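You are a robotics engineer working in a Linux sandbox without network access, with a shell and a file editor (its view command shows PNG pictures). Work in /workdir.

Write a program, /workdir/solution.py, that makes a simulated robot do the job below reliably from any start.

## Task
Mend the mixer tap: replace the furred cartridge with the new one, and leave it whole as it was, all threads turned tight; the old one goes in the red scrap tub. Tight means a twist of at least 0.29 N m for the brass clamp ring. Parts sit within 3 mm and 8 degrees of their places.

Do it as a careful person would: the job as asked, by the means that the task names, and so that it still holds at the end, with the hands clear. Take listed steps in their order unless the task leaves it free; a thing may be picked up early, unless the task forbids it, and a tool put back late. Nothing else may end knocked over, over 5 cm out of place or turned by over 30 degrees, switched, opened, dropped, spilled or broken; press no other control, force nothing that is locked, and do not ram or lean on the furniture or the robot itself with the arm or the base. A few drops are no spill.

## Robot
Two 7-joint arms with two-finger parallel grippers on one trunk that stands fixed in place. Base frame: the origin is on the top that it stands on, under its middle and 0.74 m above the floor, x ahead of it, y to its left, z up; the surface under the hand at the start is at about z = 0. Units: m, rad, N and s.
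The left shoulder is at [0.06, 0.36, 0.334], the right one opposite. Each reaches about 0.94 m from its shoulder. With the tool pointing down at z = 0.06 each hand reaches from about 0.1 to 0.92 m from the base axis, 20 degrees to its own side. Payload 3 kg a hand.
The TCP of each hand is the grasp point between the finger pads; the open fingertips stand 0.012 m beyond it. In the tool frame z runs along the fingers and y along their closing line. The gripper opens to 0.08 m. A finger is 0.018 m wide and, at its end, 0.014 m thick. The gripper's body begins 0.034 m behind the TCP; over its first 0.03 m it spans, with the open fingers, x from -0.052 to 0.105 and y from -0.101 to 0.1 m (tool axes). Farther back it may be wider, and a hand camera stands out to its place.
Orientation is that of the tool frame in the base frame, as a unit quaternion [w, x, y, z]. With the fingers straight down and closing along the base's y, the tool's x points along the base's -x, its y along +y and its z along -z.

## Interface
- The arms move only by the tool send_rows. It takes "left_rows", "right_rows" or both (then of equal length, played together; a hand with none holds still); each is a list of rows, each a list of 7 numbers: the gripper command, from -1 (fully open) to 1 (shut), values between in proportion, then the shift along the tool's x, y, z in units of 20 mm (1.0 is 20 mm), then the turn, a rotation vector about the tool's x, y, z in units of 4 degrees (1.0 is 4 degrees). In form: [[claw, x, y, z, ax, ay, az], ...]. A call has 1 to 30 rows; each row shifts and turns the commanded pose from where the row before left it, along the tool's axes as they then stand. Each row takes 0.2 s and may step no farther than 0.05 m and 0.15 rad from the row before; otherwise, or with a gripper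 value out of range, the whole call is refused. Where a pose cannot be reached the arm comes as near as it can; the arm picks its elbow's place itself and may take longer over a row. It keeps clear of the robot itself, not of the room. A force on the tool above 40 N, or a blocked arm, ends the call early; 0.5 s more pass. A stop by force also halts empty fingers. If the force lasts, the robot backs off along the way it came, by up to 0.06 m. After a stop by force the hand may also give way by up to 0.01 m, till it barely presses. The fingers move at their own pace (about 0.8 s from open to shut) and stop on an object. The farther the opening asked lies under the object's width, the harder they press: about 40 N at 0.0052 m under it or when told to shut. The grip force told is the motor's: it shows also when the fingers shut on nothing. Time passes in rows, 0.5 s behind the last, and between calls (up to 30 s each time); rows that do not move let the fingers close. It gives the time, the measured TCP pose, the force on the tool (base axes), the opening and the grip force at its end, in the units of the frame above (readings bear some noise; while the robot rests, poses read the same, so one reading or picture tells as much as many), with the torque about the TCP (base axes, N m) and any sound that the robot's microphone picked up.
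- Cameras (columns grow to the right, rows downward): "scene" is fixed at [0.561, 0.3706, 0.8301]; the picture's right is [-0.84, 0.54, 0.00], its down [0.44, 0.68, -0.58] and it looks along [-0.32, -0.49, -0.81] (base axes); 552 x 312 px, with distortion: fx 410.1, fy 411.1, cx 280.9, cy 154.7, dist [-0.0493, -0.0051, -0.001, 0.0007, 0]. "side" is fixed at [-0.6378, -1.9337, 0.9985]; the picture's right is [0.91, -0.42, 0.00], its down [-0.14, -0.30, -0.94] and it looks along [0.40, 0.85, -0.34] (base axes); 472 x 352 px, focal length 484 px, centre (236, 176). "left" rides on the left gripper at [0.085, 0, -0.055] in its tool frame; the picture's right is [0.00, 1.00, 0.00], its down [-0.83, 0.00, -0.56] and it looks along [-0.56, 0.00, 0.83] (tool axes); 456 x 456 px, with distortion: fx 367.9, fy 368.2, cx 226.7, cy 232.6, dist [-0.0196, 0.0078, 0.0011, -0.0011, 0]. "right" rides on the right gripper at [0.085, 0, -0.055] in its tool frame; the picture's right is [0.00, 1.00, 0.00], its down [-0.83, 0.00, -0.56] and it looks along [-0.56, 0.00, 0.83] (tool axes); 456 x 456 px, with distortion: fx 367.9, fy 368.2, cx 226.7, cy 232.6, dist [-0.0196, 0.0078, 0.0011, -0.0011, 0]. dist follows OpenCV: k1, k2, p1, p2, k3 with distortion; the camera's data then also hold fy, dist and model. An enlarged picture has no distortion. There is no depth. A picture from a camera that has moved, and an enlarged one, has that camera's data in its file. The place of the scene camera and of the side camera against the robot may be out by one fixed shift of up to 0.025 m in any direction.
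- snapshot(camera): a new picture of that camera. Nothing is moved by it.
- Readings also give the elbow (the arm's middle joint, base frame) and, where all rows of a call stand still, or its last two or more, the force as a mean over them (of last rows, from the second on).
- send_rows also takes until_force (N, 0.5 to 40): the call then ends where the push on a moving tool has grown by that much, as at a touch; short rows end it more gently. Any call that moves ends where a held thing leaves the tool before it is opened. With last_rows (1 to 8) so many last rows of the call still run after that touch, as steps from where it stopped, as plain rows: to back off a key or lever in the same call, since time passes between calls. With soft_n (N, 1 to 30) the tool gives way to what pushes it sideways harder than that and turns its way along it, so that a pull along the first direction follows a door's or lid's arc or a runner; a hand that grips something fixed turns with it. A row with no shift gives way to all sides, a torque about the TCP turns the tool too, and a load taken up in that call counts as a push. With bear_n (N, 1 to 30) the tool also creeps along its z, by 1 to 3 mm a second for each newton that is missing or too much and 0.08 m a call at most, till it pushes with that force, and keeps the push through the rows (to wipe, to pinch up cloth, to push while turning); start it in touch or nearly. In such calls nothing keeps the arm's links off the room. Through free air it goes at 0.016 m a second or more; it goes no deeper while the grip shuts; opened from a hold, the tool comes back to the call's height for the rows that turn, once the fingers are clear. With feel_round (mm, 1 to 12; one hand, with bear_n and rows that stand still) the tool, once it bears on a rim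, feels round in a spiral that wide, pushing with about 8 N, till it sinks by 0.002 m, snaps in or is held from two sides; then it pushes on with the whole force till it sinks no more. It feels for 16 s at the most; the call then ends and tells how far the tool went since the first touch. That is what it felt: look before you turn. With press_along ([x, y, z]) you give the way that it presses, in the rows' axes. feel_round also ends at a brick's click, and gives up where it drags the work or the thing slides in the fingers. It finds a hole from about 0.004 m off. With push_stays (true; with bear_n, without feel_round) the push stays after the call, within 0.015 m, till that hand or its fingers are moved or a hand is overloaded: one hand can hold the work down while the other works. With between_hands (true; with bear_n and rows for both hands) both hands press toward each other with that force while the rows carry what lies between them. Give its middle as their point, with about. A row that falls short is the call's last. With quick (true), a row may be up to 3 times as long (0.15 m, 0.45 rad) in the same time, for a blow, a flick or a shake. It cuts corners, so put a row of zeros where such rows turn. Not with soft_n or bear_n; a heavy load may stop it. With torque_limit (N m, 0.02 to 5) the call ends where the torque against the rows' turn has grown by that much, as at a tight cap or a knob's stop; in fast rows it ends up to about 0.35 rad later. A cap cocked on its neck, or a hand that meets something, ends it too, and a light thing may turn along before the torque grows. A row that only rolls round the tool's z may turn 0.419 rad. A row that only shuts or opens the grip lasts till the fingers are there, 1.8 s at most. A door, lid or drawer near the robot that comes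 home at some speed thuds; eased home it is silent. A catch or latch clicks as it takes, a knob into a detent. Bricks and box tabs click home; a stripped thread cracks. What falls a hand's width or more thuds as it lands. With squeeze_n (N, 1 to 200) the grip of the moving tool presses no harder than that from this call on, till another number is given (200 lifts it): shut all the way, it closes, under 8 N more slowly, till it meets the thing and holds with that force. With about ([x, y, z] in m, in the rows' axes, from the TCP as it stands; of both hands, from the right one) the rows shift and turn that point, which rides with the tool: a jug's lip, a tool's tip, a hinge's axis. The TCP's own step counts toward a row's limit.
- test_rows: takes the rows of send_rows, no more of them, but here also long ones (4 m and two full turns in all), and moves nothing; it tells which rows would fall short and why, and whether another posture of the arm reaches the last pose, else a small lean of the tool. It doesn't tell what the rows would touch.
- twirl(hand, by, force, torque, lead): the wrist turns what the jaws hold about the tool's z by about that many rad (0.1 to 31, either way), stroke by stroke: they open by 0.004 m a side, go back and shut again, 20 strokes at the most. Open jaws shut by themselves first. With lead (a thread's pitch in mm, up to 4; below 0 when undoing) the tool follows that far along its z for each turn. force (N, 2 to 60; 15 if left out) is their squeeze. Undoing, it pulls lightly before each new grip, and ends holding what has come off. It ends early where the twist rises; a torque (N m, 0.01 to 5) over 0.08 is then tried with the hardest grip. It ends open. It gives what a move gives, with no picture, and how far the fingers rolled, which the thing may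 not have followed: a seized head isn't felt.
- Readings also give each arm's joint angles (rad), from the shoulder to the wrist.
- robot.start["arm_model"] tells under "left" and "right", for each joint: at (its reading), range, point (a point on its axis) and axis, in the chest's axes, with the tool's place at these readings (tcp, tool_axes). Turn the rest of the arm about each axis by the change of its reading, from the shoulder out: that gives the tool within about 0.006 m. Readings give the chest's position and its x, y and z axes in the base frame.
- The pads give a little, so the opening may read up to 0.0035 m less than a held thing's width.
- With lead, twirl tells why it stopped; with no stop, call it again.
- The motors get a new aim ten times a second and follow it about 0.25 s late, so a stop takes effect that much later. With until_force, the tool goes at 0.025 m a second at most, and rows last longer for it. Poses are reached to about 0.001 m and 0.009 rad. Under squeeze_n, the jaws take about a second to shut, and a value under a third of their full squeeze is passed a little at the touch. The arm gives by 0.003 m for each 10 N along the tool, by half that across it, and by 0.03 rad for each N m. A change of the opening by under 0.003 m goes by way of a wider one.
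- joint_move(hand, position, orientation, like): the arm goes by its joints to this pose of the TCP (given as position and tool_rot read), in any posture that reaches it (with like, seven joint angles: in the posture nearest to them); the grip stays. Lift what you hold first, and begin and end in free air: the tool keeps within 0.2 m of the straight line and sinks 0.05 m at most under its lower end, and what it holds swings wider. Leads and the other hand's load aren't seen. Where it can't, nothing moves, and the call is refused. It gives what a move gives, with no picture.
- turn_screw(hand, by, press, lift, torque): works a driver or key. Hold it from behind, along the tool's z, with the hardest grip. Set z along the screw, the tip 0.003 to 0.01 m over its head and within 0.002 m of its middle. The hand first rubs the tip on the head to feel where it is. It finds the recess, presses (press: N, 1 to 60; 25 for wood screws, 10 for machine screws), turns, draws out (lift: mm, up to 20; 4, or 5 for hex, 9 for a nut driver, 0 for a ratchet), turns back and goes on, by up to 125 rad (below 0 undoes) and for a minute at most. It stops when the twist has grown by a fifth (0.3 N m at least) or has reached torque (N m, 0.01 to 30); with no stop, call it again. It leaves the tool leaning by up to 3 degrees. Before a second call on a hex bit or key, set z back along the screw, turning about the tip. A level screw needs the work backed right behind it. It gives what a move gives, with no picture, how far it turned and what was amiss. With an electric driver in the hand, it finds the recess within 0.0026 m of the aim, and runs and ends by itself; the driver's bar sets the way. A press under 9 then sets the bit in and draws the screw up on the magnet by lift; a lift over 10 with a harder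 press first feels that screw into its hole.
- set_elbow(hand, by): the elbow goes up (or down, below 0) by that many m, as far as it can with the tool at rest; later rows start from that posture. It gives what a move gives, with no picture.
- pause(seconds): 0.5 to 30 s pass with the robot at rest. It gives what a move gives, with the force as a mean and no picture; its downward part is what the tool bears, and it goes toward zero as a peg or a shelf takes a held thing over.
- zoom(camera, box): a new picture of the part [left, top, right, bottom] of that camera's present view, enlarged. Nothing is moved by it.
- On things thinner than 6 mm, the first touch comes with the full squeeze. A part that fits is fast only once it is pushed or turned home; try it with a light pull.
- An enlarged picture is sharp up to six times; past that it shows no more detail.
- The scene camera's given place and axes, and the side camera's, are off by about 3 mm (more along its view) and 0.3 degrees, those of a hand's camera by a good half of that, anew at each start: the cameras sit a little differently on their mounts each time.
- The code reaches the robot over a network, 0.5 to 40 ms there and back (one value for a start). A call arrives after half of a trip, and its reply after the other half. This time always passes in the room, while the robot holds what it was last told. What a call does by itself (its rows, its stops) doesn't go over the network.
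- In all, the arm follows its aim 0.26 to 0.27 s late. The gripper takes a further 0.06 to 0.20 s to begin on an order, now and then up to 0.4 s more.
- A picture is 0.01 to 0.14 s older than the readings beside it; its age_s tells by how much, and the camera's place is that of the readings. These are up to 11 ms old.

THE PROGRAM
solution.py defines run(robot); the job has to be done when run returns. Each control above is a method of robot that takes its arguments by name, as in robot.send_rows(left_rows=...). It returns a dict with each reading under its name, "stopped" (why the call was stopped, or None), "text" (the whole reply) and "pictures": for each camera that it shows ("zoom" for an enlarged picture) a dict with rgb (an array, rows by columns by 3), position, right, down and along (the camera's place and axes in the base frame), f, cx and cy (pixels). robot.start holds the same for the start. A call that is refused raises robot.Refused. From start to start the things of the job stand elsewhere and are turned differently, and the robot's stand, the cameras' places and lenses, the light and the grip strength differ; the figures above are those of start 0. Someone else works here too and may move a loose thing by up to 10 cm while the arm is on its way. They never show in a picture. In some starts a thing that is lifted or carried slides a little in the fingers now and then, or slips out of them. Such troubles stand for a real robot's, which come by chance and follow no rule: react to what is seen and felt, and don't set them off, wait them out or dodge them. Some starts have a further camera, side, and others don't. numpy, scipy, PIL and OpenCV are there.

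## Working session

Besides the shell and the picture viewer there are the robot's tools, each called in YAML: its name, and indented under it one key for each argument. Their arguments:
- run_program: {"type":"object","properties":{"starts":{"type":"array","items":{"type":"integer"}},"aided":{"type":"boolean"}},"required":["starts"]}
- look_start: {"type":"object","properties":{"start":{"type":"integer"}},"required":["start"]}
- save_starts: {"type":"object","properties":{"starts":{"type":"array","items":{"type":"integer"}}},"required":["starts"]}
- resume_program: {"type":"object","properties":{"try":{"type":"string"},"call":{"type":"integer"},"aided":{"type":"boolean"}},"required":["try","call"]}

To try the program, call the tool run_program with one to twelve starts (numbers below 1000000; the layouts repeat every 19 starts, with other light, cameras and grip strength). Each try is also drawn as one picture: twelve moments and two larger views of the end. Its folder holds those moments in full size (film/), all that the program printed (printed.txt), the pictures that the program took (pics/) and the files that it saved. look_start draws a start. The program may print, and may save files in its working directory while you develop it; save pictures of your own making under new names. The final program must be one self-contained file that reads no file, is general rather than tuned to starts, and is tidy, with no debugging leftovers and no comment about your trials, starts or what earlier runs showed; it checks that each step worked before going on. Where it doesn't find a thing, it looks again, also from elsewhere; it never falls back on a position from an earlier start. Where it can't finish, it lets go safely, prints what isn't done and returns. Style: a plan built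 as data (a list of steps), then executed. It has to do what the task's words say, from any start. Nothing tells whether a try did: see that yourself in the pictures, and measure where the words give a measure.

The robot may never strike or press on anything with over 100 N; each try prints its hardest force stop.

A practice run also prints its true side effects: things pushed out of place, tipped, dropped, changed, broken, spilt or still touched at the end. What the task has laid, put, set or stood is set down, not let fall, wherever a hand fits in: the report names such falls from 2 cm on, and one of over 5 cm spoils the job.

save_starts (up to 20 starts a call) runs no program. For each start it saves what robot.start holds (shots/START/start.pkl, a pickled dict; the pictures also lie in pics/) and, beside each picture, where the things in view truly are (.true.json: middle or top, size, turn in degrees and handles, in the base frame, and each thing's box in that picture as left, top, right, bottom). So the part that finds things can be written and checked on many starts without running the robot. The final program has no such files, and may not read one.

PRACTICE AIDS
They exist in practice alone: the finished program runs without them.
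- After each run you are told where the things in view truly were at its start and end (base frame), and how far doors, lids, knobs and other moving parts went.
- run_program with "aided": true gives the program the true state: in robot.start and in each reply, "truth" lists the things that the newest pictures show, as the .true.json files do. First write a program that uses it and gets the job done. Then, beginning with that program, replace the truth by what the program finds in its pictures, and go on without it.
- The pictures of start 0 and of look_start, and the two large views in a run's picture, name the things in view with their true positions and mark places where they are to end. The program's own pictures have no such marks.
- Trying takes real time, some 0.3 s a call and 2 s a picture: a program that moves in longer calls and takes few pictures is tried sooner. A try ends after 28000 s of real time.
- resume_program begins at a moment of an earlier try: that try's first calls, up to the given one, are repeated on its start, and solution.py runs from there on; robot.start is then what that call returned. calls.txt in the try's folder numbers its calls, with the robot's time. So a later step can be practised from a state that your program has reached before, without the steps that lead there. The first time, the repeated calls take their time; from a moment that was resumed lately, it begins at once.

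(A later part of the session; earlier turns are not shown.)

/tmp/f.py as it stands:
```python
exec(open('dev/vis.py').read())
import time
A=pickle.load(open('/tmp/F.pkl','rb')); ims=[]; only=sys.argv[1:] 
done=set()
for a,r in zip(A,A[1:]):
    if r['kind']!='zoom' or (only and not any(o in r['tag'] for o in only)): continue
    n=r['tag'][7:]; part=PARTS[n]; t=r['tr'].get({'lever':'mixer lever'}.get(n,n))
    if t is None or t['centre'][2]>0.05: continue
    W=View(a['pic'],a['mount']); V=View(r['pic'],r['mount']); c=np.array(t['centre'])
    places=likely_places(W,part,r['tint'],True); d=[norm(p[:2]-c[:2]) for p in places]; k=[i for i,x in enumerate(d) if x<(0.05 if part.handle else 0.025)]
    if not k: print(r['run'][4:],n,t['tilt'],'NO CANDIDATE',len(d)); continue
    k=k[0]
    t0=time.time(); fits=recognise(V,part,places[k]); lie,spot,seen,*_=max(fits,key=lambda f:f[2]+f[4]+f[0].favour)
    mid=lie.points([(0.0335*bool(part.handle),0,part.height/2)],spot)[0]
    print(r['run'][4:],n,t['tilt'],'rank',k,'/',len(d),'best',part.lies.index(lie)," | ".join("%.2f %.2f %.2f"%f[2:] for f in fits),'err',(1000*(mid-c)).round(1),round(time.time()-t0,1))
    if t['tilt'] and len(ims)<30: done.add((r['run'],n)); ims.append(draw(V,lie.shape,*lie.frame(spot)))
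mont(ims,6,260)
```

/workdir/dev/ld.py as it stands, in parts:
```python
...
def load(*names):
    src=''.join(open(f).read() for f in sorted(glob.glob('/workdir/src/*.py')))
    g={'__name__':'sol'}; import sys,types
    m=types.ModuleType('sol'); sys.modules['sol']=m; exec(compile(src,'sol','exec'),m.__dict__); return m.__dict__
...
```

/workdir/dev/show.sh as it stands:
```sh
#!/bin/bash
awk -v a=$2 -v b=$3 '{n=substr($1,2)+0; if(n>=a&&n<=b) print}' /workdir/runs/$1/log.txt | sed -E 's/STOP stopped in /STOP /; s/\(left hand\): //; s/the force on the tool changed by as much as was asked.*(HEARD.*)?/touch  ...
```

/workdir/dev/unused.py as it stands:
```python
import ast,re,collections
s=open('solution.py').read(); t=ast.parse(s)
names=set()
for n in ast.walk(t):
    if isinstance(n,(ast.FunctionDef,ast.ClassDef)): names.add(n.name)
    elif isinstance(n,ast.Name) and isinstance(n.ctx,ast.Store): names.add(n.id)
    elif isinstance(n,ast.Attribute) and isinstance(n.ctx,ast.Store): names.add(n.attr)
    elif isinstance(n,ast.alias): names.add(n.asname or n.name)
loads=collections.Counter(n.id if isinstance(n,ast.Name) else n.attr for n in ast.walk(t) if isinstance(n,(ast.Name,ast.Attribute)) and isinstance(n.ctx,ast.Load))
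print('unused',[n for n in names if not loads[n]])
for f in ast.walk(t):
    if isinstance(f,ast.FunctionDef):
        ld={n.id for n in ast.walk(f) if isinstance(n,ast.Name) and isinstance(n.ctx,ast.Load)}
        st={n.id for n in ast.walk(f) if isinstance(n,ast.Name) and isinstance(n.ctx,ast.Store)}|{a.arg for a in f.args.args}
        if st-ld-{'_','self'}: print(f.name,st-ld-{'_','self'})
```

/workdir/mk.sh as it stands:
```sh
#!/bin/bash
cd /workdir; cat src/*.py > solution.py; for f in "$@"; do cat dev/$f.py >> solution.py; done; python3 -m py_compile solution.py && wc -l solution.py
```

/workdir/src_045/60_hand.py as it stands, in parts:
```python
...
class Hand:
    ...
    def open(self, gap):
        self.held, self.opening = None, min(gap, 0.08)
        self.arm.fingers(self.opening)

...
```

```bash
cd /workdir; dev/show.sh 047_start87 0 130 200 | grep -v test: | head -90
```

```text
[1 50s] send 1 fingers [ 0.0097 -0.1509 0.2 ] [180. -0.1 0. ] F [0.04, -0.01, 0.15] T 0.03 gap 0.0543 
[1 50s] ## take off the lever
[3 51s] send 1 [ 0.0096 -0.1509 0.2 ] [180. -0.1 0. ] F [0.3, 0.2, 0.1] T -0.01 gap 0.0543 
[4 52s] send 2 [ 0.0096 -0.1509 0.2 ] [180. -0.1 0. ] F [0.04, 0.04, 0.24] T 0.03 gap 0.0543 
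[6 52s] recognise_lean lever None (array([ 0.0615, -0.1576, 0.089 , 1. ]), 4)
[8 56s] send 15 [ 0.0105 -0.1621 0.2792] [-95.2 19.3 0.3] F [-0.2, -0.1, -0.3] T -0.01 gap 0.0543 q[ 0.5 0.5 1.3 1.9 -0.4 1.5 0.4] 
[9 57s] send 2 [ 0.0107 -0.1623 0.2794] [-95.4 19.1 0.2] F [-0.24, -0.01, -0.11] T -0.01 gap 0.0543 
[10 57s] find_tub None [0.295, 0.01, 0.02]
[11 57s] recognise lever at [ 0.0487 -0.0911] score 0.25 lie 3 [ 0.0405 -0.058 0.012 -93.2278] was [ 0.012 -0.15 0. 0. ] true [0.095, -0.157, 0.109] (array([ 0.0615, -0.1576, 0.089 , 1. ]), 4)
[12 57s] recognise lever at [-0.0293 -0.0926] score 0.3 lie 1 [ -0.0313 -0.0875 0.012 171.9722] was [ 0.012 -0.15 0. 0. ] true [0.095, -0.157, 0.109] (array([ 0.0615, -0.1576, 0.089 , 1. ]), 4)
[13 57s] recognise lever at [ 0.093 -0.1498] score 0.64 lie 0 [ 0.0605 -0.1567 0.094 -0.3541] was [ 0.012 -0.15 0. 0. ] true [0.095, -0.157, 0.109] (array([ 0.0615, -0.1576, 0.089 , 1. ]), 4)
[14 57s] recognise lever at [-0.0023 -0.0326] score 0.33 lie 3 [-0.0579 -0.027 0. -8.8389] was [ 0.012 -0.15 0. 0. ] true [0.095, -0.157, 0.109] (array([ 0.0615, -0.1576, 0.089 , 1. ]), 4)
[15 57s] recognise lever at [ 0.1357 -0.1721] score 0.34 lie 3 [ 0.1303 -0.1552 0. -86.05 ] was [ 0.012 -0.15 0. 0. ] true [0.095, -0.157, 0.109] (array([ 0.0615, -0.1576, 0.089 , 1. ]), 4)
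[16 57s] recognise lever at [-0.0893 -0.0296] score 0.44 lie 2 [-0.104 -0.047 0. 71.3722] was [ 0.012 -0.15 0. 0. ] true [0.095, -0.157, 0.109] (array([ 0.0615, -0.1576, 0.089 , 1. ]), 4)
[17 57s] recognise lever at [ 0.1927 -0.1826] score 0.27 lie 3 [ 0.1496 -0.1764 0. -98.5056] was [ 0.012 -0.15 0. 0. ] true [0.095, -0.157, 0.109] (array([ 0.0615, -0.1576, 0.089 , 1. ]), 4)
[18 76s] send 1 fingers [ 0.0107 -0.1623 0.2793] [-95.4 19.1 0.2] F [-0.08, 0.08, -0.36] T 0.01 gap 0.0662 
[19 78s] send 1 fingers [ 0.0107 -0.1623 0.2793] [-95.4 19.1 0.2] F [0.21, 0.35, -0.02] T -0.02 gap 0.0314 
[22 84s] send 27 [ 0.1092 -0.1584 0.1985] [179.8 -0.1 0. ] F [0.5, -0.2, -0.1] T 0.0 gap 0.0314 q[ 0.1 0.8 1.5 2.2 -1. 1.1 -1. ] 
[23 85s] send 2 [ 0.1088 -0.1583 0.1984] [179.7 -0.2 0.1] F [-0.14, 0.02, -0.03] T 0.0 gap 0.0314 
[24 85s] find_tub None [0.295, 0.01, 0.02]
[25 85s] recognise lever at [ 0.0917 -0.1551] score 0.31 lie 3 [ 0.089 -0.1538 0. 2.307 ] was [ 0.0605 -0.1567 0.094 -0.3541] true [0.095, -0.157, 0.109] (array([ 0.0615, -0.1576, 0.089 , 1. ]), 4)
[26 85s] recognise lever at [ 0.0482 -0.2106] score 0.24 lie 2 [ 0.0477 -0.243 0.012 98.7292] was [ 0.0605 -0.1567 0.094 -0.3541] true [0.095, -0.157, 0.109] (array([ 0.0615, -0.1576, 0.089 , 1. ]), 4
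[27 85s] recognise lever at [ 0.1172 -0.1524] score 0.31 lie 2 [ 0.0712 -0.1224 0.094 82.4959] was [ 0.0605 -0.1567 0.094 -0.3541] true [0.095, -0.157, 0.109] (array([ 0.0615, -0.1576, 0.089 , 1. ]), 
[28 85s] recognise lever at [-0.0163 -0.2106] score 0.3 lie 2 [-0.06 -0.1984 0.012 95.807 ] was [ 0.0605 -0.1567 0.094 -0.3541] true [0.095, -0.157, 0.109] (array([ 0.0615, -0.1576, 0.089 , 1. ]), 4)
[29 85s] recognise lever at [-0.0208 -0.0936] score 0.33 lie 2 [ -0.0129 -0.138 0.012 -102.3764] was [ 0.0605 -0.1567 0.094 -0.3541] true [0.095, -0.157, 0.109] (array([ 0.0615, -0.1576, 0.089 , 1. ])
[30 85s] recognise lever at [ 0.0332 -0.0336] score 0.35 lie 3 [ 0.0356 -0.004 0. -78.0153] was [ 0.0605 -0.1567 0.094 -0.3541] true [0.095, -0.157, 0.109] (array([ 0.0615, -0.1576, 0.089 , 1. ]), 4)
[31 85s] recognise lever at [-0.0328 0.0144] score 0.35 lie 3 [-0.0501 0.0042 0. 1.1903] was [ 0.0605 -0.1567 0.094 -0.3541] true [0.095, -0.157, 0.109] (array([ 0.0615, -0.1576, 0.089 , 1. ]), 4)
[42 104s] send 29 [ 0.0663 -0.1669 0.2786] [-69.7 19. 0.3] F [0.2, -0.1, -0.5] T -0.04 gap 0.0314 q[ 0.4 0.5 1.3 1.9 -0.3 1.4 0.6] 
[43 106s] send 2 [ 0.0662 -0.1668 0.2787] [-69.8 18.9 -0. ] F [0.0, 0.03, -0.3] T 0.01 gap 0.0314 
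[44 106s] find_tub None [0.295, 0.01, 0.02]
[45 106s] recognise lever at [ 0.1 -0.1499] score 0.67 lie 0 [ 0.0609 -0.157 0.094 0.538 ] was [ 0.0605 -0.1567 0.094 -0.3541] true [0.095, -0.157, 0.109] (array([ 0.0615, -0.1576, 0.089 , 1. ]), 4)
[46 108s] send 1 fingers [ 0.0662 -0.1668 0.2787] [-69.8 18.9 -0. ] F [0.24, 0.03, 0.13] T 0.02 gap 0.0667 
[47 110s] send 1 fingers [ 0.0662 -0.1668 0.2786] [-69.8 18.9 -0. ] F [-0.31, -0.11, 0.03] T 0.0 gap 0.0317 
[50 116s] send 29 [ 0.1108 -0.1574 0.1966] [-179.4 0. 0. ] F [0.2, -0.2, -0.9] T 0.0 gap 0.0317 q[ 0.1 0.7 1.4 2.2 -0.9 1. -1.1] 
[51 117s] send 2 [ 0.1109 -0.1577 0.1967] [-179.4 0. 0. ] F [0.0, -0.1, -0.26] T -0.02 gap 0.0317 
[52 117s] find_tub None [0.295, 0.01, 0.02]
[53 117s] recognise lever at [ 0.0744 -0.1757] score 0.57 lie 0 [ 0.0649 -0.1572 0.094 0.0377] was [ 0.0609 -0.157 0.094 0.538 ] true [0.095, -0.157, 0.109] (array([ 0.0615, -0.1576, 0.089 , 1. ]), 4)
[54 117s] recognise lever at [ 0.0899 -0.1568] score 0.3 lie 3 [ 0.0877 -0.155 0. 1.838 ] was [ 0.0609 -0.157 0.094 0.538 ] true [0.095, -0.157, 0.109] (array([ 0.0615, -0.1576, 0.089 , 1. ]), 4)
[55 117s] recognise lever at [ 0.0479 -0.2093] score 0.23 lie 1 [ 0.0731 -0.2705 0.012 96.438 ] was [ 0.0609 -0.157 0.094 0.538 ] true [0.095, -0.157, 0.109] (array([ 0.0615, -0.1576, 0.089 , 1. ]), 4
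[56 117s] recognise lever at [ 0.1134 -0.1382] score 0.3 lie 1 [ 0.0652 -0.1141 0.094 -3.0231] was [ 0.0609 -0.157 0.094 0.538 ] true [0.095, -0.157, 0.109] (array([ 0.0615, -0.1576, 0.089 , 1. ]), 4)
[57 117s] recognise lever at [ 0.0584 -0.0923] score 0.3 lie 2 [ 0.056 -0.1136 0.012 87.9602] was [ 0.0609 -0.157 0.094 0.538 ] true [0.095, -0.157, 0.109] (array([ 0.0615, -0.1576, 0.089 , 1. ]), 4)
[58 117s] recognise lever at [-0.0166 -0.2093] score 0.33 lie 3 [ -0.0689 -0.1997 0.012 -84.0009] was [ 0.0609 -0.157 0.094 0.538 ] true [0.095, -0.157, 0.109] (array([ 0.0615, -0.1576, 0.089 , 1. ]),
[59 117s] recognise lever at [-0.0211 -0.0953] score 0.37 lie 2 [-0.0823 -0.0398 0.012 69.7102] was [ 0.0609 -0.157 0.094 0.538 ] true [0.095, -0.157, 0.109] (array([ 0.0615, -0.1576, 0.089 , 1. ]), 4
[60 117s] recognise lever at [ 0.0344 -0.0338] score 0.33 lie 1 [ 0.0058 0.002 0. 94.4269] was [ 0.0609 -0.157 0.094 0.538 ] true [0.095, -0.157, 0.109] (array([ 0.0615, -0.1576, 0.089 , 1. ]), 4)
[61 133s] send 1 fingers [ 0.1109 -0.1577 0.1967] [-179.4 0. 0. ] F [0.04, -0.11, 0.12] T -0.01 gap 0.0665 
[62 134s] send 1 fingers [ 0.1109 -0.1577 0.1967] [-179.4 0. 0. ] F [0.13, 0.28, -0.4] T 0.0 gap 0.0315 
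[64 135s] send 1 [ 0.1148 -0.1589 0.197 ] [-179.9 0. 0. ] F [-0.6, 0.6, 0.5] T 0.01 gap 0.0315 
[65 136s] send 2 [ 0.1147 -0.1589 0.197 ] [-179.9 0. 0. ] F [-0.01, -0.05, -0.2] T -0.03 gap 0.0315 
[66 136s] find_tub None [0.295, 0.01, 0.02]
[67 136s] recognise lever at [ 0.086 -0.1558] score 0.28 lie 2 [ 0.0496 -0.1117 0. 88.1377] was [ 0.0649 -0.1572 0.094 0.0377] true [0.095, -0.157, 0.109] (array([ 0.0615, -0.1576, 0.089 , 1. ]), 4)
[68 136s] recognise lever at [ 0.0765 -0.1798] score 0.57 lie 0 [ 0.0646 -0.1576 0.094 0.2113] was [ 0.0649 -0.1572 0.094 0.0377] true [0.095, -0.157, 0.109] (array([ 0.0615, -0.1576, 0.089 , 1. ]), 4
[69 136s] recognise lever at [ 0.114 -0.1693] score 0.38 lie 2 [ 0.0568 -0.1486 0.094 -97.4845] was [ 0.0649 -0.1572 0.094 0.0377] true [0.095, -0.157, 0.109] (array([ 0.0615, -0.1576, 0.089 , 1. ]), 
[70 136s] recognise lever at [ 0.114 -0.1378] score 0.33 lie 3 [ 0.1188 -0.1544 0.094 -91.129 ] was [ 0.0649 -0.1572 0.094 0.0377] true [0.095, -0.157, 0.109] (array([ 0.0615, -0.1576, 0.089 , 1. ]), 
[71 136s] recognise lever at [ 0.0485 -0.2098] score 0.22 lie 2 [ 0.0544 -0.2425 0.012 97.821 ] was [ 0.0649 -0.1572 0.094 0.0377] true [0.095, -0.157, 0.109] (array([ 0.0615, -0.1576, 0.089 , 1. ]), 
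[72 136s] recognise lever at [-0.019 -0.2098] score 0.34 lie 3 [ -0.0763 -0.2001 0.012 -83.129 ] was [ 0.0649 -0.1572 0.094 0.0377] true [0.095, -0.157, 0.109] (array([ 0.0615, -0.1576, 0.089 , 1. ]),
[73 136s] recognise lever at [-0.0205 -0.0943] score 0.33 lie 2 [ -0.0155 -0.1382 0.012 -102.2345] was [ 0.0649 -0.1572 0.094 0.0377] true [0.095, -0.157, 0.109] (array([ 0.0615, -0.1576, 0.089 , 1. ]
[74 136s] recognise lever at [ 0.035 -0.0328] score 0.34 lie 3 [ 0.0361 -0.0076 0. -81.6401] was [ 0.0649 -0.1572 0.094 0.0377] true [0.095, -0.157, 0.109] (array([ 0.0615, -0.1576, 0.089 , 1. ]), 4)
[75 136s] recognise lever at [-0.0355 0.0152] score 0.34 lie 1 [ 0.0053 0.0036 0. 95.3266] was [ 0.0649 -0.1572 0.094 0.0377] true [0.095, -0.157, 0.109] (array([ 0.0615, -0.1576, 0.089 , 1. ]), 4)
[76 159s] send 3 [ 0.1134 -0.1581 0.1457] [-179.9 0. -0.1] F [-0.2, -0.7, 0.0] T -0.02 gap 0.0315 
[77 160s] send 1 [ 0.1152 -0.158 0.1458] [-179.9 0. 0. ] F [-0.1, -0.8, 0.4] T 0.03 gap 0.0315 
[78 162s] send 6 {'until_force': 4} [ 0.1153 -0.1571 0.1198] [-179.9 0. 0. ] F [-0.2, -0.5, -0.3] T -0.03 gap 0.0315 
[79 162s] send 1 [ 0.1152 -0.1571 0.1181] [-179.9 0. 0. ] F [0.2, -1.4, 0.2] T 0.03 gap 0.0315 
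[80 164s] send 1 fingers [ 0.1151 -0.1572 0.1181] [-179.9 0. 0. ] F [0.24, 0.31, 0.06] T 0.0 gap 0.0194 ('gf', 36.8) 
[81 165s] send 3 [ 0.1163 -0.157 0.1306] [-179.9 0.1 0. ] F [-0.2, -0.1, -0.6] T 0.0 gap 0.0194 
[82 166s] send 3 [ 0.116 -0.1562 0.1683] [-179.9 0.1 0. ] F [0.4, -0.4, -1.5] T 0.0 gap 0.0194 
[84 170s] send 14 [ 0.1936 -0.0491 0.1995] [-83.1 -0.1 -0.1] F [-0.8, 1.0, -1.0] T -0.01 gap 0.0194 q[-0.6 0.4 1.8 2.6 -0.6 0.8 0.2] 
[85 171s] send 5 [ 0.1946 -0.0488 0.0845] [-83.2 -0.1 -0.1] F [-0.8, -0.8, -0.7] T 0.0 gap 0.0194 q[ 0.1 0.4 1. 2.6 -0.8 0.5 0.4] 
[86 174s] send 11 {'until_force': 3.0} [ 0.1949 -0.0493 0.0307] [-83.2 -0.2 -0.1] F [0.8, 0.0, -1.1] T -0.03 gap 0.0194 
[87 175s] send 25 {'until_force': 3.0} [ 0.1948 -0.0495 0.0292] [-83.2 -0.2 -0.1] F [-0.4, 0.3, 0.1] T 0.03 gap 0.0194 STOP row 4 touch 
[88 176s] send 1 fingers [ 0.1947 -0.0495 0.0292] [-83.2 -0.2 -0.1] F [-0.1, -0.05, 0.1] T 0.0 gap 0.0362 
[89 177s] send 3 [ 0.195 -0.0494 0.0405] [-83.2 -0.2 -0. ] F [0.1, -0.6, 0.3] T 0.01 gap 0.0362 
[90 178s] send 3 [ 0.194 -0.0492 0.0843] [-83.4 -0.3 -0. ] F [-0.2, 0.0, -0.4] T -0.03 gap 0.0362 
[90 178s] ## fit the lever
[91 180s] send 1 fingers [ 0.1941 -0.0491 0.0842] [-82.7 -0.2 -0. ] F [0.14, -0.19, -0.18] T 0.03 gap 0.0667 
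[93 186s] send 29 [ 0.2016 -0.1 0.1495] [79.6 -0.2 -0.1] F [0.8, -0.2, -0.1] T 0.03 gap 0.0667 q[-0.2 0.9 1.5 2.4 -1.2 1.1 -2.9] 
[94 187s] send 2 [ 0.2007 -0.0991 0.1029] [79.8 -0.2 -0.1] F [-0.2, 0.4, 0.0] T -0.01 gap 0.0667 
[95 188s] send 2 [ 0.2007 -0.0993 0.1028] [79.8 -0.1 -0.2] F [-0.07, -0.52, -0.05] T 0.04 gap 0.0667 
[96 188s] find_tub None [0.295, 0.01, 0.02]
[97 188s] recognise lever at [ 0.2007 -0.104 ] score 0.72 lie 0 [ 0.2015 -0.1022 0. -262.8525] was [ 0.2008 -0.0997 0. -263.0941] true [0.197, -0.069, 0.017] (array([ 0.2011, -0.1023, 0. , -263. ]), 0
[98 192s] send 3 [ 0.2014 -0.1009 0.051 ] [79.8 -0.2 -0.1] F [0.1, 0.2, -1.6] T 0.01 gap 0.0667 
[99 193s] send 1 [ 0.2017 -0.1029 0.0519] [79.3 -0.4 0.3] F [1.2, 0.3, -0.2] T -0.01 gap 0.0667 
[100 195s] send 8 {'until_force': 4} [ 0.2013 -0.1037 0.0166] [79.3 -0.3 0.4] F [-1.0, -0.3, 0.9] T 0.0 gap 0.0667 
[101 196s] send 1 [ 0.2016 -0.1035 0.0154] [79.3 -0.3 0.2] F [-0.3, -0.2, 0.7] T 0.01 gap 0.0667 
[102 196s] send 1 [ 0.2009 -0.102 0.0154] [79.3 0.3 -0. ] F [0.1, -0.1, 0.3] T 0.0 gap 0.0667 
[103 198s] send 1 fingers [ 0.201 -0.102 0.0153] [79.3 0.2 -0.1] F [0.07, -0.05, 0.1] T 0.01 gap 0.0416 ('gf', 36.8) 
[104 199s] send 3 [ 0.2017 -0.1015 0.0271] [79.3 0.2 -0.1] F [0.7, 0.5, -0.5] T 0.01 gap 0.0416 
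[105 200s] send 3 [ 0.2008 -0.1014 0.0651] [79.3 0.2 -0.1] F [0.8, -0.9, -0.7] T 0.0 gap 0.0416 
[107 207s] send 30 [ 0.063 -0.1371 0.2018] [-91. 0. 0.2] F [0.5, 0.5, 0.0] T 0.01 gap 0.0416 q[ 0.2 0.2 1.3 2.4 -0.3 0.7 0.2] 
[108 210s] send 10 [ 0.0102 -0.1498 0.2015] [-18.1 -0.3 -0.2] F [1.2, -0.2, -0.6] T -0.01 gap 0.0416 q[ 0.3 0.6 1.4 2.3 -0.7 0.9 1.9] 
[109 211s] send 2 [ 0.0103 -0.1498 0.2012] [-17.7 -0. -0.2] F [-0.23, 0.22, -1.04] T -0.01 gap 0.0416 
```

```bash
cd /workdir && ./mk.sh && awk 'length>120' solution.py; python3 dev/unused.py; cp -r src src_048
```

```text
2150 solution.py
unused ['__post_init__', '__init__', '_', 'run']
```

run_program:
  starts: [93,94,95,96,97,98,99,100,101,102,103,104]

```text
start 93: the program ran to its end; ended at 635 s after 502 calls; force stops 1, the hardest at 40 N; side effects: none; picture: runs/048_start93/film.png
truly, at the start (base frame, m): new cartridge middle [0.209, -0.147, 0.036], turned -133.0 degrees; chrome dome middle [0.29, 0.15, 0.12], turned -90.0 degrees; mixer lever middle [0.256, 0.15, 0.155], turned -90.0 degrees; red scrap tub top [0.162, -0.035, 0.004], turned -176.0 degrees; leaflet middle [0.547, 0.119, 0.133], turned -79.0 degrees
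truly, at the end (base frame, m): new cartridge middle [0.288, 0.149, 0.117], turned -90.0 degrees; chrome dome middle [0.29, 0.15, 0.12], turned -97.0 degrees; mixer lever middle [0.257, 0.149, 0.155], turned -89.0 degrees; furred cartridge middle [0.161, -0.037, 0.04], turned -123.0 degrees; red scrap tub top [0.162, -0.035, 0.004], turned -175.0 degrees; leaflet middle [0.547, 0.119, 0.133], turned -79.0 degrees; red scrap tub middle [0.162, -0.035, 0.02], turned 5.0 degrees; little body lotion bottle middle [0.31, -1.07, 0.036], turned -90.0 degrees; white dental kit middle [0.39, -1.07, 0.013], turned -90.0 degrees; blue dental kit middle [0.45, -1.07, 0.013], turned -90.0 degrees; little conditioner bottle middle [0.31, -1.14, 0.036], turned -90.0 degrees; little bath gel bottle middle [0.22, -1.14, 0.036], turned -90.0 degrees
move the other arm out of the way
find the tap, the tub and the new cartridge
take off the lever
take off the chrome dome
take off the red stop ring
unscrew the brass clamp ring
put the furred cartridge in the scrap tub
look at the new cartridge
fit the new cartridge
set the brass clamp ring on its thread
tighten the brass clamp ring
  tightened to 0.39 N m
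fit the red stop ring
fit the chrome dome
fit the lever
take the hand away
The tap is mended.

start 94: the program ran to its end; ended at 700 s after 618 calls; force stops 0; side effects: none; picture: runs/048_start94/film.png
truly, at the start (base frame, m): new cartridge middle [0.33, -0.284, 0.036], turned -158.0 degrees; chrome dome middle [0.34, 0.0, 0.12], turned -90.0 degrees; mixer lever middle [0.306, 0.0, 0.155], turned -90.0 degrees; red scrap tub top [0.055, -0.16, 0.004], turned 96.0 degrees; leaflet middle [0.567, 0.051, 0.133], turned -74.0 degrees
truly, at the end (base frame, m): new cartridge middle [0.338, 0.0, 0.117], turned -90.0 degrees; chrome dome middle [0.34, 0.0, 0.12], turned -92.0 degrees; mixer lever middle [0.307, 0.0, 0.155], turned -90.0 degrees; furred cartridge middle [0.055, -0.161, 0.04], turned -128.0 degrees; red scrap tub top [0.055, -0.16, 0.004], turned 96.0 degrees; leaflet middle [0.567, 0.051, 0.133], turned -74.0 degrees; red scrap tub middle [0.055, -0.16, 0.02], turned -84.0 degrees
move the other arm out of the way
find the tap, the tub and the new cartridge
take off the lever
take off the chrome dome
take off the red stop ring
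unscrew the brass clamp ring
put the furred cartridge in the scrap tub
look at the new cartridge
fit the new cartridge
set the brass clamp ring on its thread
tighten the brass clamp ring
  tightened to 0.39 N m
fit the red stop ring
fit the chrome dome
fit the lever
take the hand away
The tap is mended.

start 95: the program ran to its end; ended at 599 s after 494 calls; force stops 0; side effects: none; picture: runs/048_start95/film.png
truly, at the start (base frame, m): new cartridge middle [0.245, -0.166, 0.036], turned 152.0 degrees; chrome dome middle [0.34, 0.0, 0.12], turned -90.0 degrees; mixer lever middle [0.306, 0.0, 0.155], turned -90.0 degrees; red scrap tub top [0.055, -0.16, 0.004], turned 96.0 degrees; leaflet middle [0.524, -0.058, 0.133], turned -90.0 degrees
truly, at the end (base frame, m): new cartridge middle [0.338, 0.001, 0.117], turned -90.0 degrees; chrome dome middle [0.34, 0.0, 0.12], turned -90.0 degrees; mixer lever middle [0.307, 0.0, 0.155], turned -89.0 degrees; red scrap tub top [0.055, -0.16, 0.004], turned 96.0 degrees; leaflet middle [0.524, -0.058, 0.133], turned -90.0 degrees; red scrap tub middle [0.055, -0.16, 0.02], turned -84.0 degrees
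move the other arm out of the way
find the tap, the tub and the new cartridge
take off the lever
take off the chrome dome
take off the red stop ring
unscrew the brass clamp ring
put the furred cartridge in the scrap tub
look at the new cartridge
fit the new cartridge
set the brass clamp ring on its thread
tighten the brass clamp ring
  tightened to 0.39 N m
fit the red stop ring
fit the chrome dome
fit the lever
take the hand away
The tap is mended.

start 96: the program ran to its end; ended at 808 s after 715 calls; force stops 0; side effects: none; picture: runs/048_start96/film.png
truly, at the start (base frame, m): new cartridge middle [0.236, 0.018, 0.036], turned -62.0 degrees; chrome dome middle [0.06, -0.2, 0.12], turned 90.0 degrees; mixer lever middle [0.094, -0.2, 0.155], turned 90.0 degrees; red scrap tub top [0.345, -0.04, 0.004], turned -84.0 degrees; red scrap tub middle [0.345, -0.04, 0.02], turned 96.0 degrees
truly, at the end (base frame, m): new cartridge middle [0.062, -0.2, 0.117], turned 90.0 degrees; chrome dome middle [0.06, -0.2, 0.12], turned 90.0 degrees; mixer lever middle [0.094, -0.2, 0.155], turned 89.0 degrees; furred cartridge middle [0.347, -0.042, 0.04], turned 105.0 degrees; red scrap tub top [0.345, -0.04, 0.004], turned -84.0 degrees; leaflet middle [-0.224, -0.171, 0.133], turned 84.0 degrees; red scrap tub middle [0.345, -0.04, 0.02], turned 96.0 degrees
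move the other arm out of the way
find the tap, the tub and the new cartridge
take off the lever
take off the chrome dome
take off the red stop ring
unscrew the brass clamp ring
put the furred cartridge in the scrap tub
look at the new cartridge
fit the new cartridge
set the brass clamp ring on its thread
tighten the brass clamp ring
  tightened to 0.39 N m
fit the red stop ring
fit the chrome dome
fit the lever
  the lever has left the fingers
  the lever has to be taken anew
take the hand away
The tap is mended.

start 97: the program ran to its end; ended at 773 s after 1638 calls; force stops 0; side effects: none; picture: runs/048_start97/film.png
truly, at the start (base frame, m): new cartridge middle [0.136, -0.012, 0.036], turned -124.0 degrees; chrome dome middle [0.01, -0.15, 0.12], turned 90.0 degrees; mixer lever middle [0.044, -0.15, 0.155], turned 90.0 degrees; red scrap tub top [0.295, 0.01, 0.004], turned -84.0 degrees
truly, at the end (base frame, m): new cartridge middle [0.012, -0.15, 0.117], turned 90.0 degrees; chrome dome middle [0.01, -0.15, 0.12], turned 93.0 degrees; mixer lever middle [0.043, -0.15, 0.155], turned 91.0 degrees; furred cartridge middle [0.296, 0.01, 0.04], turned 130.0 degrees; red scrap tub top [0.295, 0.01, 0.004], turned -84.0 degrees; leaflet middle [-0.231, -0.23, 0.133], turned 76.0 degrees; red scrap tub middle [0.295, 0.01, 0.02], turned 96.0 degrees
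move the other arm out of the way
find the tap, the tub and the new cartridge
take off the lever
take off the chrome dome
take off the red stop ring
unscrew the brass clamp ring
  the brass clamp ring has left the fingers
put the furred cartridge in the scrap tub
look at the new cartridge
fit the new cartridge
set the brass clamp ring on its thread
tighten the brass clamp ring
  tightened to 0.38 N m
fit the red stop ring
fit the chrome dome
fit the lever
take the hand away
The tap is mended.

start 98: the program ran to its end; ended at 617 s after 529 calls; force stops 1, the hardest at 40 N; side effects: none; picture: runs/048_start98/film.png
truly, at the start (base frame, m): new cartridge middle [0.389, -0.231, 0.036], turned -69.0 degrees; chrome dome middle [0.34, 0.0, 0.12], turned -90.0 degrees; mixer lever middle [0.306, 0.0, 0.155], turned -90.0 degrees; red scrap tub top [0.055, -0.16, 0.004], turned 96.0 degrees; leaflet middle [0.579, 0.107, 0.133], turned -102.0 degrees
truly, at the end (base frame, m): new cartridge middle [0.339, 0.001, 0.117], turned -91.0 degrees; chrome dome middle [0.34, 0.0, 0.12], turned -88.0 degrees; mixer lever middle [0.307, 0.0, 0.155], turned -90.0 degrees; furred cartridge middle [0.054, -0.161, 0.04], turned -129.0 degrees; red scrap tub top [0.055, -0.16, 0.004], turned 96.0 degrees; leaflet middle [0.579, 0.107, 0.133], turned -102.0 degrees; red scrap tub middle [0.055, -0.16, 0.02], turned -84.0 degrees
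move the other arm out of the way
find the tap, the tub and the new cartridge
take off the lever
  the lever does not come off
take off the chrome dome
take off the red stop ring
unscrew the brass clamp ring
put the furred cartridge in the scrap tub
look at the new cartridge
fit the new cartridge
set the brass clamp ring on its thread
tighten the brass clamp ring
  tightened to 0.40 N m
fit the red stop ring
fit the chrome dome
fit the lever
take the hand away
The tap is mended.

start 99: the program ran to its end; ended at 727 s after 642 calls; force stops 0; side effects: none; picture: runs/048_start99/film.png
truly, at the start (base frame, m): new cartridge middle [0.123, -0.122, 0.036], turned 133.0 degrees; chrome dome middle [0.01, -0.2, 0.12], turned 90.0 degrees; mixer lever middle [0.043, -0.2, 0.155], turned 90.0 degrees; red scrap tub top [0.295, -0.04, 0.004], turned -84.0 degrees; red scrap tub middle [0.295, -0.04, 0.02], turned 96.0 degrees
truly, at the end (base frame, m): new cartridge middle [0.011, -0.2, 0.117], turned 89.0 degrees; chrome dome middle [0.01, -0.2, 0.12], turned 85.0 degrees; mixer lever middle [0.043, -0.2, 0.155], turned 90.0 degrees; leaflet middle [-0.238, -0.164, 0.133], turned 90.0 degrees; red scrap tub middle [0.295, -0.04, 0.02], turned 96.0 degrees
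move the other arm out of the way
find the tap, the tub and the new cartridge
take off the lever
  the fingers did not get round the lever
take off the chrome dome
take off the red stop ring
unscrew the brass clamp ring
put the furred cartridge in the scrap tub
look at the new cartridge
fit the new cartridge
  the new cartridge has to be taken anew
set the brass clamp ring on its thread
  stopped in row 1 (left hand): the arm was blocked (arm near the robot's body); the commanded pose is now the measured one
tighten the brass clamp ring
  tightened to 0.41 N m
fit the red stop ring
fit the chrome dome
fit the lever
take the hand away
The tap is mended.

start 100: the program ran to its end; ended at 457 s after 1678 calls; force stops 0; side effects: none; picture: runs/048_start100/film.png
truly, at the start (base frame, m): new cartridge middle [0.241, -0.013, 0.036], turned -158.0 degrees; chrome dome middle [0.34, 0.1, 0.12], turned -90.0 degrees; mixer lever middle [0.306, 0.1, 0.155], turned -90.0 degrees; red scrap tub top [0.239, -0.173, 0.004], turned -169.0 degrees; leaflet middle [0.523, 0.119, 0.133], turned -89.0 degrees
truly, at the end (base frame, m): new cartridge middle [0.339, 0.1, 0.117], turned -90.0 degrees; brass clamp ring middle [0.167, -0.005, 0.008], turned 10.0 degrees; chrome dome middle [0.38, -0.18, 0.017], turned -121.0 degrees; mixer lever middle [0.406, 0.458, 0.017], turned -85.0 degrees; furred cartridge middle [0.239, -0.173, 0.04], turned -118.0 degrees; red scrap tub top [0.239, -0.173, 0.004], turned -169.0 degrees; red scrap tub middle [0.239, -0.173, 0.02], turned 11.0 degrees; leaflet middle [0.523, 0.119, 0.133], turned -89.0 degrees; little body lotion bottle middle [0.36, -1.12, 0.036], turned -90.0 degrees
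move the other arm out of the way
find the tap, the tub and the new cartridge
take off the lever
take off the chrome dome
take off the red stop ring
unscrew the brass clamp ring
put the furred cartridge in the scrap tub
look at the new cartridge
fit the new cartridge
set the brass clamp ring on its thread
  the fingers did not find the brass clamp ring
  the brass clamp ring has to be taken anew
  the brass clamp ring has left the fingers
  no way to the tap
  no way to the tap
  no way to the tap
Not done: set the brass clamp ring on its thread; tighten the brass clamp ring; fit the red stop ring; fit the chrome dome; fit the lever; take the hand away

start 101: the program ran to its end; ended at 779 s after 756 calls; force stops 0; side effects: none; picture: runs/048_start101/film.png
truly, at the start (base frame, m): new cartridge middle [0.162, 0.054, 0.036], turned 84.0 degrees; chrome dome middle [0.06, -0.2, 0.12], turned 90.0 degrees; mixer lever middle [0.094, -0.2, 0.155], turned 90.0 degrees; red scrap tub top [0.345, -0.04, 0.004], turned -84.0 degrees; red scrap tub middle [0.345, -0.04, 0.02], turned 96.0 degrees
truly, at the end (base frame, m): new cartridge middle [0.062, -0.2, 0.117], turned 90.0 degrees; red stop ring middle [0.061, -0.2, 0.126], turned 90.0 degrees; brass clamp ring middle [0.06, -0.2, 0.113], turned -2.0 degrees; chrome dome middle [0.152, -0.117, 0.028], turned -92.0 degrees; mixer lever middle [0.35, -0.211, 0.017], turned 70.0 degrees; furred cartridge middle [0.348, -0.04, 0.04], turned 105.0 degrees; red scrap tub top [0.345, -0.04, 0.004], turned -84.0 degrees
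move the other arm out of the way
find the tap, the tub and the new cartridge
take off the lever
take off the chrome dome
take off the red stop ring
unscrew the brass clamp ring
put the furred cartridge in the scrap tub
look at the new cartridge
fit the new cartridge
set the brass clamp ring on its thread
tighten the brass clamp ring
  tightened to 0.43 N m
fit the red stop ring
fit the chrome dome
  the fingers did not find the chrome dome
  the chrome dome lay in a tight place
  no way to the chrome dome
  no way to the chrome dome
  no way to the chrome dome
Not done: fit the chrome dome; fit the lever; take the hand away

start 102: the program ran to its end; ended at 680 s after 580 calls; force stops 1, the hardest at 40 N; side effects: none; picture: runs/048_start102/film.png
truly, at the start (base frame, m): new cartridge middle [0.209, -0.041, 0.036], turned 81.0 degrees; chrome dome middle [0.34, 0.0, 0.12], turned -90.0 degrees; mixer lever middle [0.306, 0.0, 0.155], turned -90.0 degrees; red scrap tub top [0.055, -0.16, 0.004], turned 96.0 degrees; leaflet middle [0.54, -0.044, 0.133], turned -107.0 degrees
truly, at the end (base frame, m): new cartridge middle [0.338, 0.001, 0.117], turned -90.0 degrees; chrome dome middle [0.34, 0.0, 0.12], turned -82.0 degrees; mixer lever middle [0.307, 0.0, 0.155], turned -89.0 degrees; furred cartridge middle [0.055, -0.16, 0.04], turned -128.0 degrees; red scrap tub top [0.055, -0.16, 0.004], turned 96.0 degrees; leaflet middle [0.54, -0.044, 0.133], turned -107.0 degrees; red scrap tub middle [0.055, -0.16, 0.02], turned -84.0 degrees
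move the other arm out of the way
find the tap, the tub and the new cartridge
take off the lever
take off the chrome dome
take off the red stop ring
unscrew the brass clamp ring
put the furred cartridge in the scrap tub
look at the new cartridge
fit the new cartridge
  the new cartridge has to be taken anew
set the brass clamp ring on its thread
tighten the brass clamp ring
  tightened to 0.40 N m
fit the red stop ring
fit the chrome dome
fit the lever
take the hand away
The tap is mended.

start 103: the program ran to its end; ended at 649 s after 553 calls; force stops 0; side effects: none; picture: runs/048_start103/film.png
truly, at the start (base frame, m): new cartridge middle [0.123, -0.042, 0.036], turned -95.0 degrees; chrome dome middle [0.01, -0.15, 0.12], turned 90.0 degrees; mixer lever middle [0.044, -0.15, 0.155], turned 90.0 degrees; red scrap tub top [0.295, 0.01, 0.004], turned -84.0 degrees
truly, at the end (base frame, m): new cartridge middle [0.011, -0.149, 0.117], turned 89.0 degrees; chrome dome middle [0.01, -0.15, 0.12], turned 88.0 degrees; mixer lever middle [0.043, -0.15, 0.155], turned 91.0 degrees; furred cartridge middle [0.296, 0.009, 0.04], turned 130.0 degrees; red scrap tub top [0.295, 0.01, 0.004], turned -84.0 degrees; leaflet middle [-0.262, -0.186, 0.133], turned 93.0 degrees; red scrap tub middle [0.295, 0.01, 0.02], turned 96.0 degrees
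move the other arm out of the way
find the tap, the tub and the new cartridge
take off the lever
take off the chrome dome
take off the red stop ring
unscrew the brass clamp ring
put the furred cartridge in the scrap tub
look at the new cartridge
fit the new cartridge
set the brass clamp ring on its thread
tighten the brass clamp ring
  tightened to 0.39 N m
fit the red stop ring
  the red stop ring does not sit right
fit the chrome dome
fit the lever
take the hand away
The tap is mended.

start 104: the program ran to its end; ended at 601 s after 479 calls; force stops 0; side effects: none; picture: runs/048_start104/film.png
truly, at the start (base frame, m): new cartridge middle [0.371, -0.243, 0.036], turned 151.0 degrees; chrome dome middle [0.34, 0.0, 0.12], turned -90.0 degrees; mixer lever middle [0.306, 0.0, 0.155], turned -90.0 degrees; red scrap tub top [0.055, -0.16, 0.004], turned 96.0 degrees; leaflet middle [0.602, 0.012, 0.133], turned -83.0 degrees
truly, at the end (base frame, m): new cartridge middle [0.339, 0.0, 0.117], turned -90.0 degrees; chrome dome middle [0.34, 0.0, 0.12], turned -90.0 degrees; mixer lever middle [0.306, 0.0, 0.155], turned -90.0 degrees; furred cartridge middle [0.055, -0.161, 0.04], turned -128.0 degrees; red scrap tub top [0.055, -0.16, 0.004], turned 96.0 degrees; leaflet middle [0.602, 0.012, 0.133], turned -83.0 degrees; red scrap tub middle [0.055, -0.16, 0.02], turned -84.0 degrees
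move the other arm out of the way
find the tap, the tub and the new cartridge
take off the lever
take off the chrome dome
take off the red stop ring
unscrew the brass clamp ring
put the furred cartridge in the scrap tub
look at the new cartridge
fit the new cartridge
set the brass clamp ring on its thread
  the fingers did not find the brass clamp ring
tighten the brass clamp ring
  tightened to 0.47 N m
fit the red stop ring
fit the chrome dome
fit the lever
take the hand away
The tap is mended.
```

```bash
cd /workdir && python3 - <<'EOF'
from PIL import Image, ImageDraw
import json,glob,numpy as np
for run,k in (('048_start100',15),('048_start101',15)):
    fs=sorted(glob.glob(f'runs/{run}/pics/*_left.png'),key=lambda f:int(f.split('/')[-1].split('_')[0]))[-k:]
    W=Image.new('RGB',(5*340,3*340))
    for i,f in enumerate(fs):
        d=json.load(open(f[:-3]+'json')); r=d['right']
        im=Image.open(f).convert('RGB').resize((340,340)); ImageDraw.Draw(im).text((5,5),f.split('/')[-1][:-9]+str(np.round(d['position'],3))+str(round(np.degrees(np.arctan2(r[1],r[0]))-90)),fill=(255,255,0)); W.paste(im,(i%5*340,i//5*340))
    W.save(f'/tmp/m{run[-3:]}.png')
EOF
for r in 100 101 97; do awk '{k=$4; if(k!=p){printf "%s@%s(%s)x%d ",p,s,t,n; n=0; s=$1;t=$2} n++; p=k} END{print p,s,n}' runs/048_start$r/calls.txt | sed 's/_rows//g' | tr ' ' '\n' | awk -v r=$r 'r!=97 || /x[0-9][0-9]/' | tail -85 | tr '\n' ' '; echo; echo; done
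```

```text
send@93(116.3)x3 snapshot@96(120.0)x1 send@97(122.7)x6 test@103(129.7)x1 send@104(134.6)x8 test@112(142.9)x4 send@116(143.8)x49 test@165(230.7)x1 send@166(234.7)x3 snapshot@169(238.3)x1 send@170(241.1)x5 test@175(247.0)x9 send@184(253.6)x3 snapshot@187(255.7)x1 send@188(256.8)x1 test@189(256.9)x1 send@190(259.4)x10 test@200(271.3)x1 send@201(273.7)x3 snapshot@204(276.0)x1 send@205(276.9)x1 snapshot@206(276.9)x1 send@207(279.7)x5 test@212(285.6)x12 send@224(289.1)x2 snapshot@226(290.0)x1 send@227(291.0)x1 snapshot@228(291.0)x1 test@229(291.0)x1 send@230(292.8)x2 snapshot@232(293.7)x1 zoom@233(293.8)x1 send@234(295.2)x1 test@235(295.3)x1 send@236(298.1)x3 snapshot@239(300.8)x1 zoom@240(300.8)x1 send@241(302.5)x7 test@248(309.5)x1 send@249(312.6)x2 snapshot@251(313.6)x1 send@252(314.5)x10 snapshot@262(331.8)x1 zoom@263(331.8)x1 send@264(333.8)x1 test@265(333.8)x1 send@266(337.8)x3 snapshot@269(341.4)x1 zoom@270(341.5)x1 send@271(343.2)x7 test@278(349.6)x1 send@279(356.2)x2 test@281(358.1)x1 send@282(360.0)x2 snapshot@284(360.9)x1 zoom@285(361.2)x1 send@286(362.4)x3 test@289(364.6)x1 send@290(368.4)x3 snapshot@293(371.4)x1 zoom@294(371.5)x1 send@295(373.2)x9 test@304(384.4)x4 send@308(391.0)x9 test@317(403.8)x1 send@318(410.2)x2 test@320(411.2)x121 send@441(413.9)x1 test@442(414.0)x121 send@563(416.5)x1 test@564(416.6)x37 send@601(418.2)x3 snapshot@604(420.6)x1 zoom@605(420.7)x1 send@606(422.2)x10 test@616(432.9)x1 send@617(439.0)x1 test@618(439.1)x352 send@970(444.0)x1 test@971(444.0)x352 send@1323(449.7)x1 test@1324(449.7)x352 send 1676 3 

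test@322(328.1)x1 send@323(329.3)x3 snapshot@326(331.9)x1 zoom@327(332.0)x1 send@328(333.5)x9 test@337(342.1)x1 send@338(345.3)x2 snapshot@340(346.2)x1 send@341(347.2)x10 snapshot@351(362.6)x1 zoom@352(362.6)x1 send@353(364.1)x1 test@354(364.2)x1 send@355(367.1)x3 snapshot@358(369.6)x1 zoom@359(369.6)x1 send@360(371.4)x8 test@368(378.9)x1 send@369(383.3)x2 snapshot@371(384.3)x1 send@372(385.3)x8 snapshot@380(400.1)x1 zoom@381(400.1)x1 send@382(401.8)x1 test@383(401.8)x1 send@384(402.6)x217 snapshot@601(619.1)x1 zoom@602(619.1)x1 send@603(620.7)x1 test@604(620.8)x2 send@606(623.9)x3 snapshot@609(626.0)x1 zoom@610(626.0)x1 send@611(627.5)x7 test@618(634.1)x2 send@620(638.4)x2 snapshot@622(639.4)x1 send@623(640.3)x9 snapshot@632(654.5)x1 zoom@633(654.5)x1 send@634(655.7)x1 test@635(655.8)x1 send@636(657.5)x3 snapshot@639(660.0)x1 zoom@640(660.0)x1 send@641(661.6)x7 test@648(668.6)x1 send@649(675.2)x2 test@651(677.1)x1 send@652(678.8)x2 snapshot@654(679.8)x1 zoom@655(679.9)x7 send@662(683.5)x1 joint_move@663(685.5)x1 send@664(686.4)x8 test@672(696.2)x1 send@673(699.7)x7 test@680(717.8)x1 send@681(723.1)x1 test@682(723.2)x1 send@683(727.3)x2 snapshot@685(728.2)x1 zoom@686(728.4)x7 test@693(731.2)x1 send@694(733.8)x2 snapshot@696(734.7)x1 zoom@697(735.0)x7 joint_move@704(741.4)x1 send@705(742.3)x1 snapshot@706(742.3)x1 joint_move@707(744.7)x1 send@708(745.7)x1 snapshot@709(745.7)x1 zoom@710(746.0)x6 joint_move@716(751.3)x1 send@717(752.3)x1 snapshot@718(752.3)x1 zoom@719(752.7)x6 joint_move@725(756.6)x1 send@726(757.6)x1 snapshot@727(757.6)x1 zoom@728(758.0)x7 send 735 22 

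send@35(35.1)x11 send@59(65.3)x10 send@81(96.2)x10 send@116(135.1)x52 test@174(230.2)x22 send@207(242.7)x12 test@275(326.7)x229 test@506(338.1)x228 test@736(347.1)x113 test@850(350.4)x112 test@963(354.1)x113 test@1077(357.5)x112 test@1190(361.7)x94 send@1316(408.1)x19 test@1356(472.4)x29 send@1406(506.4)x137 
```

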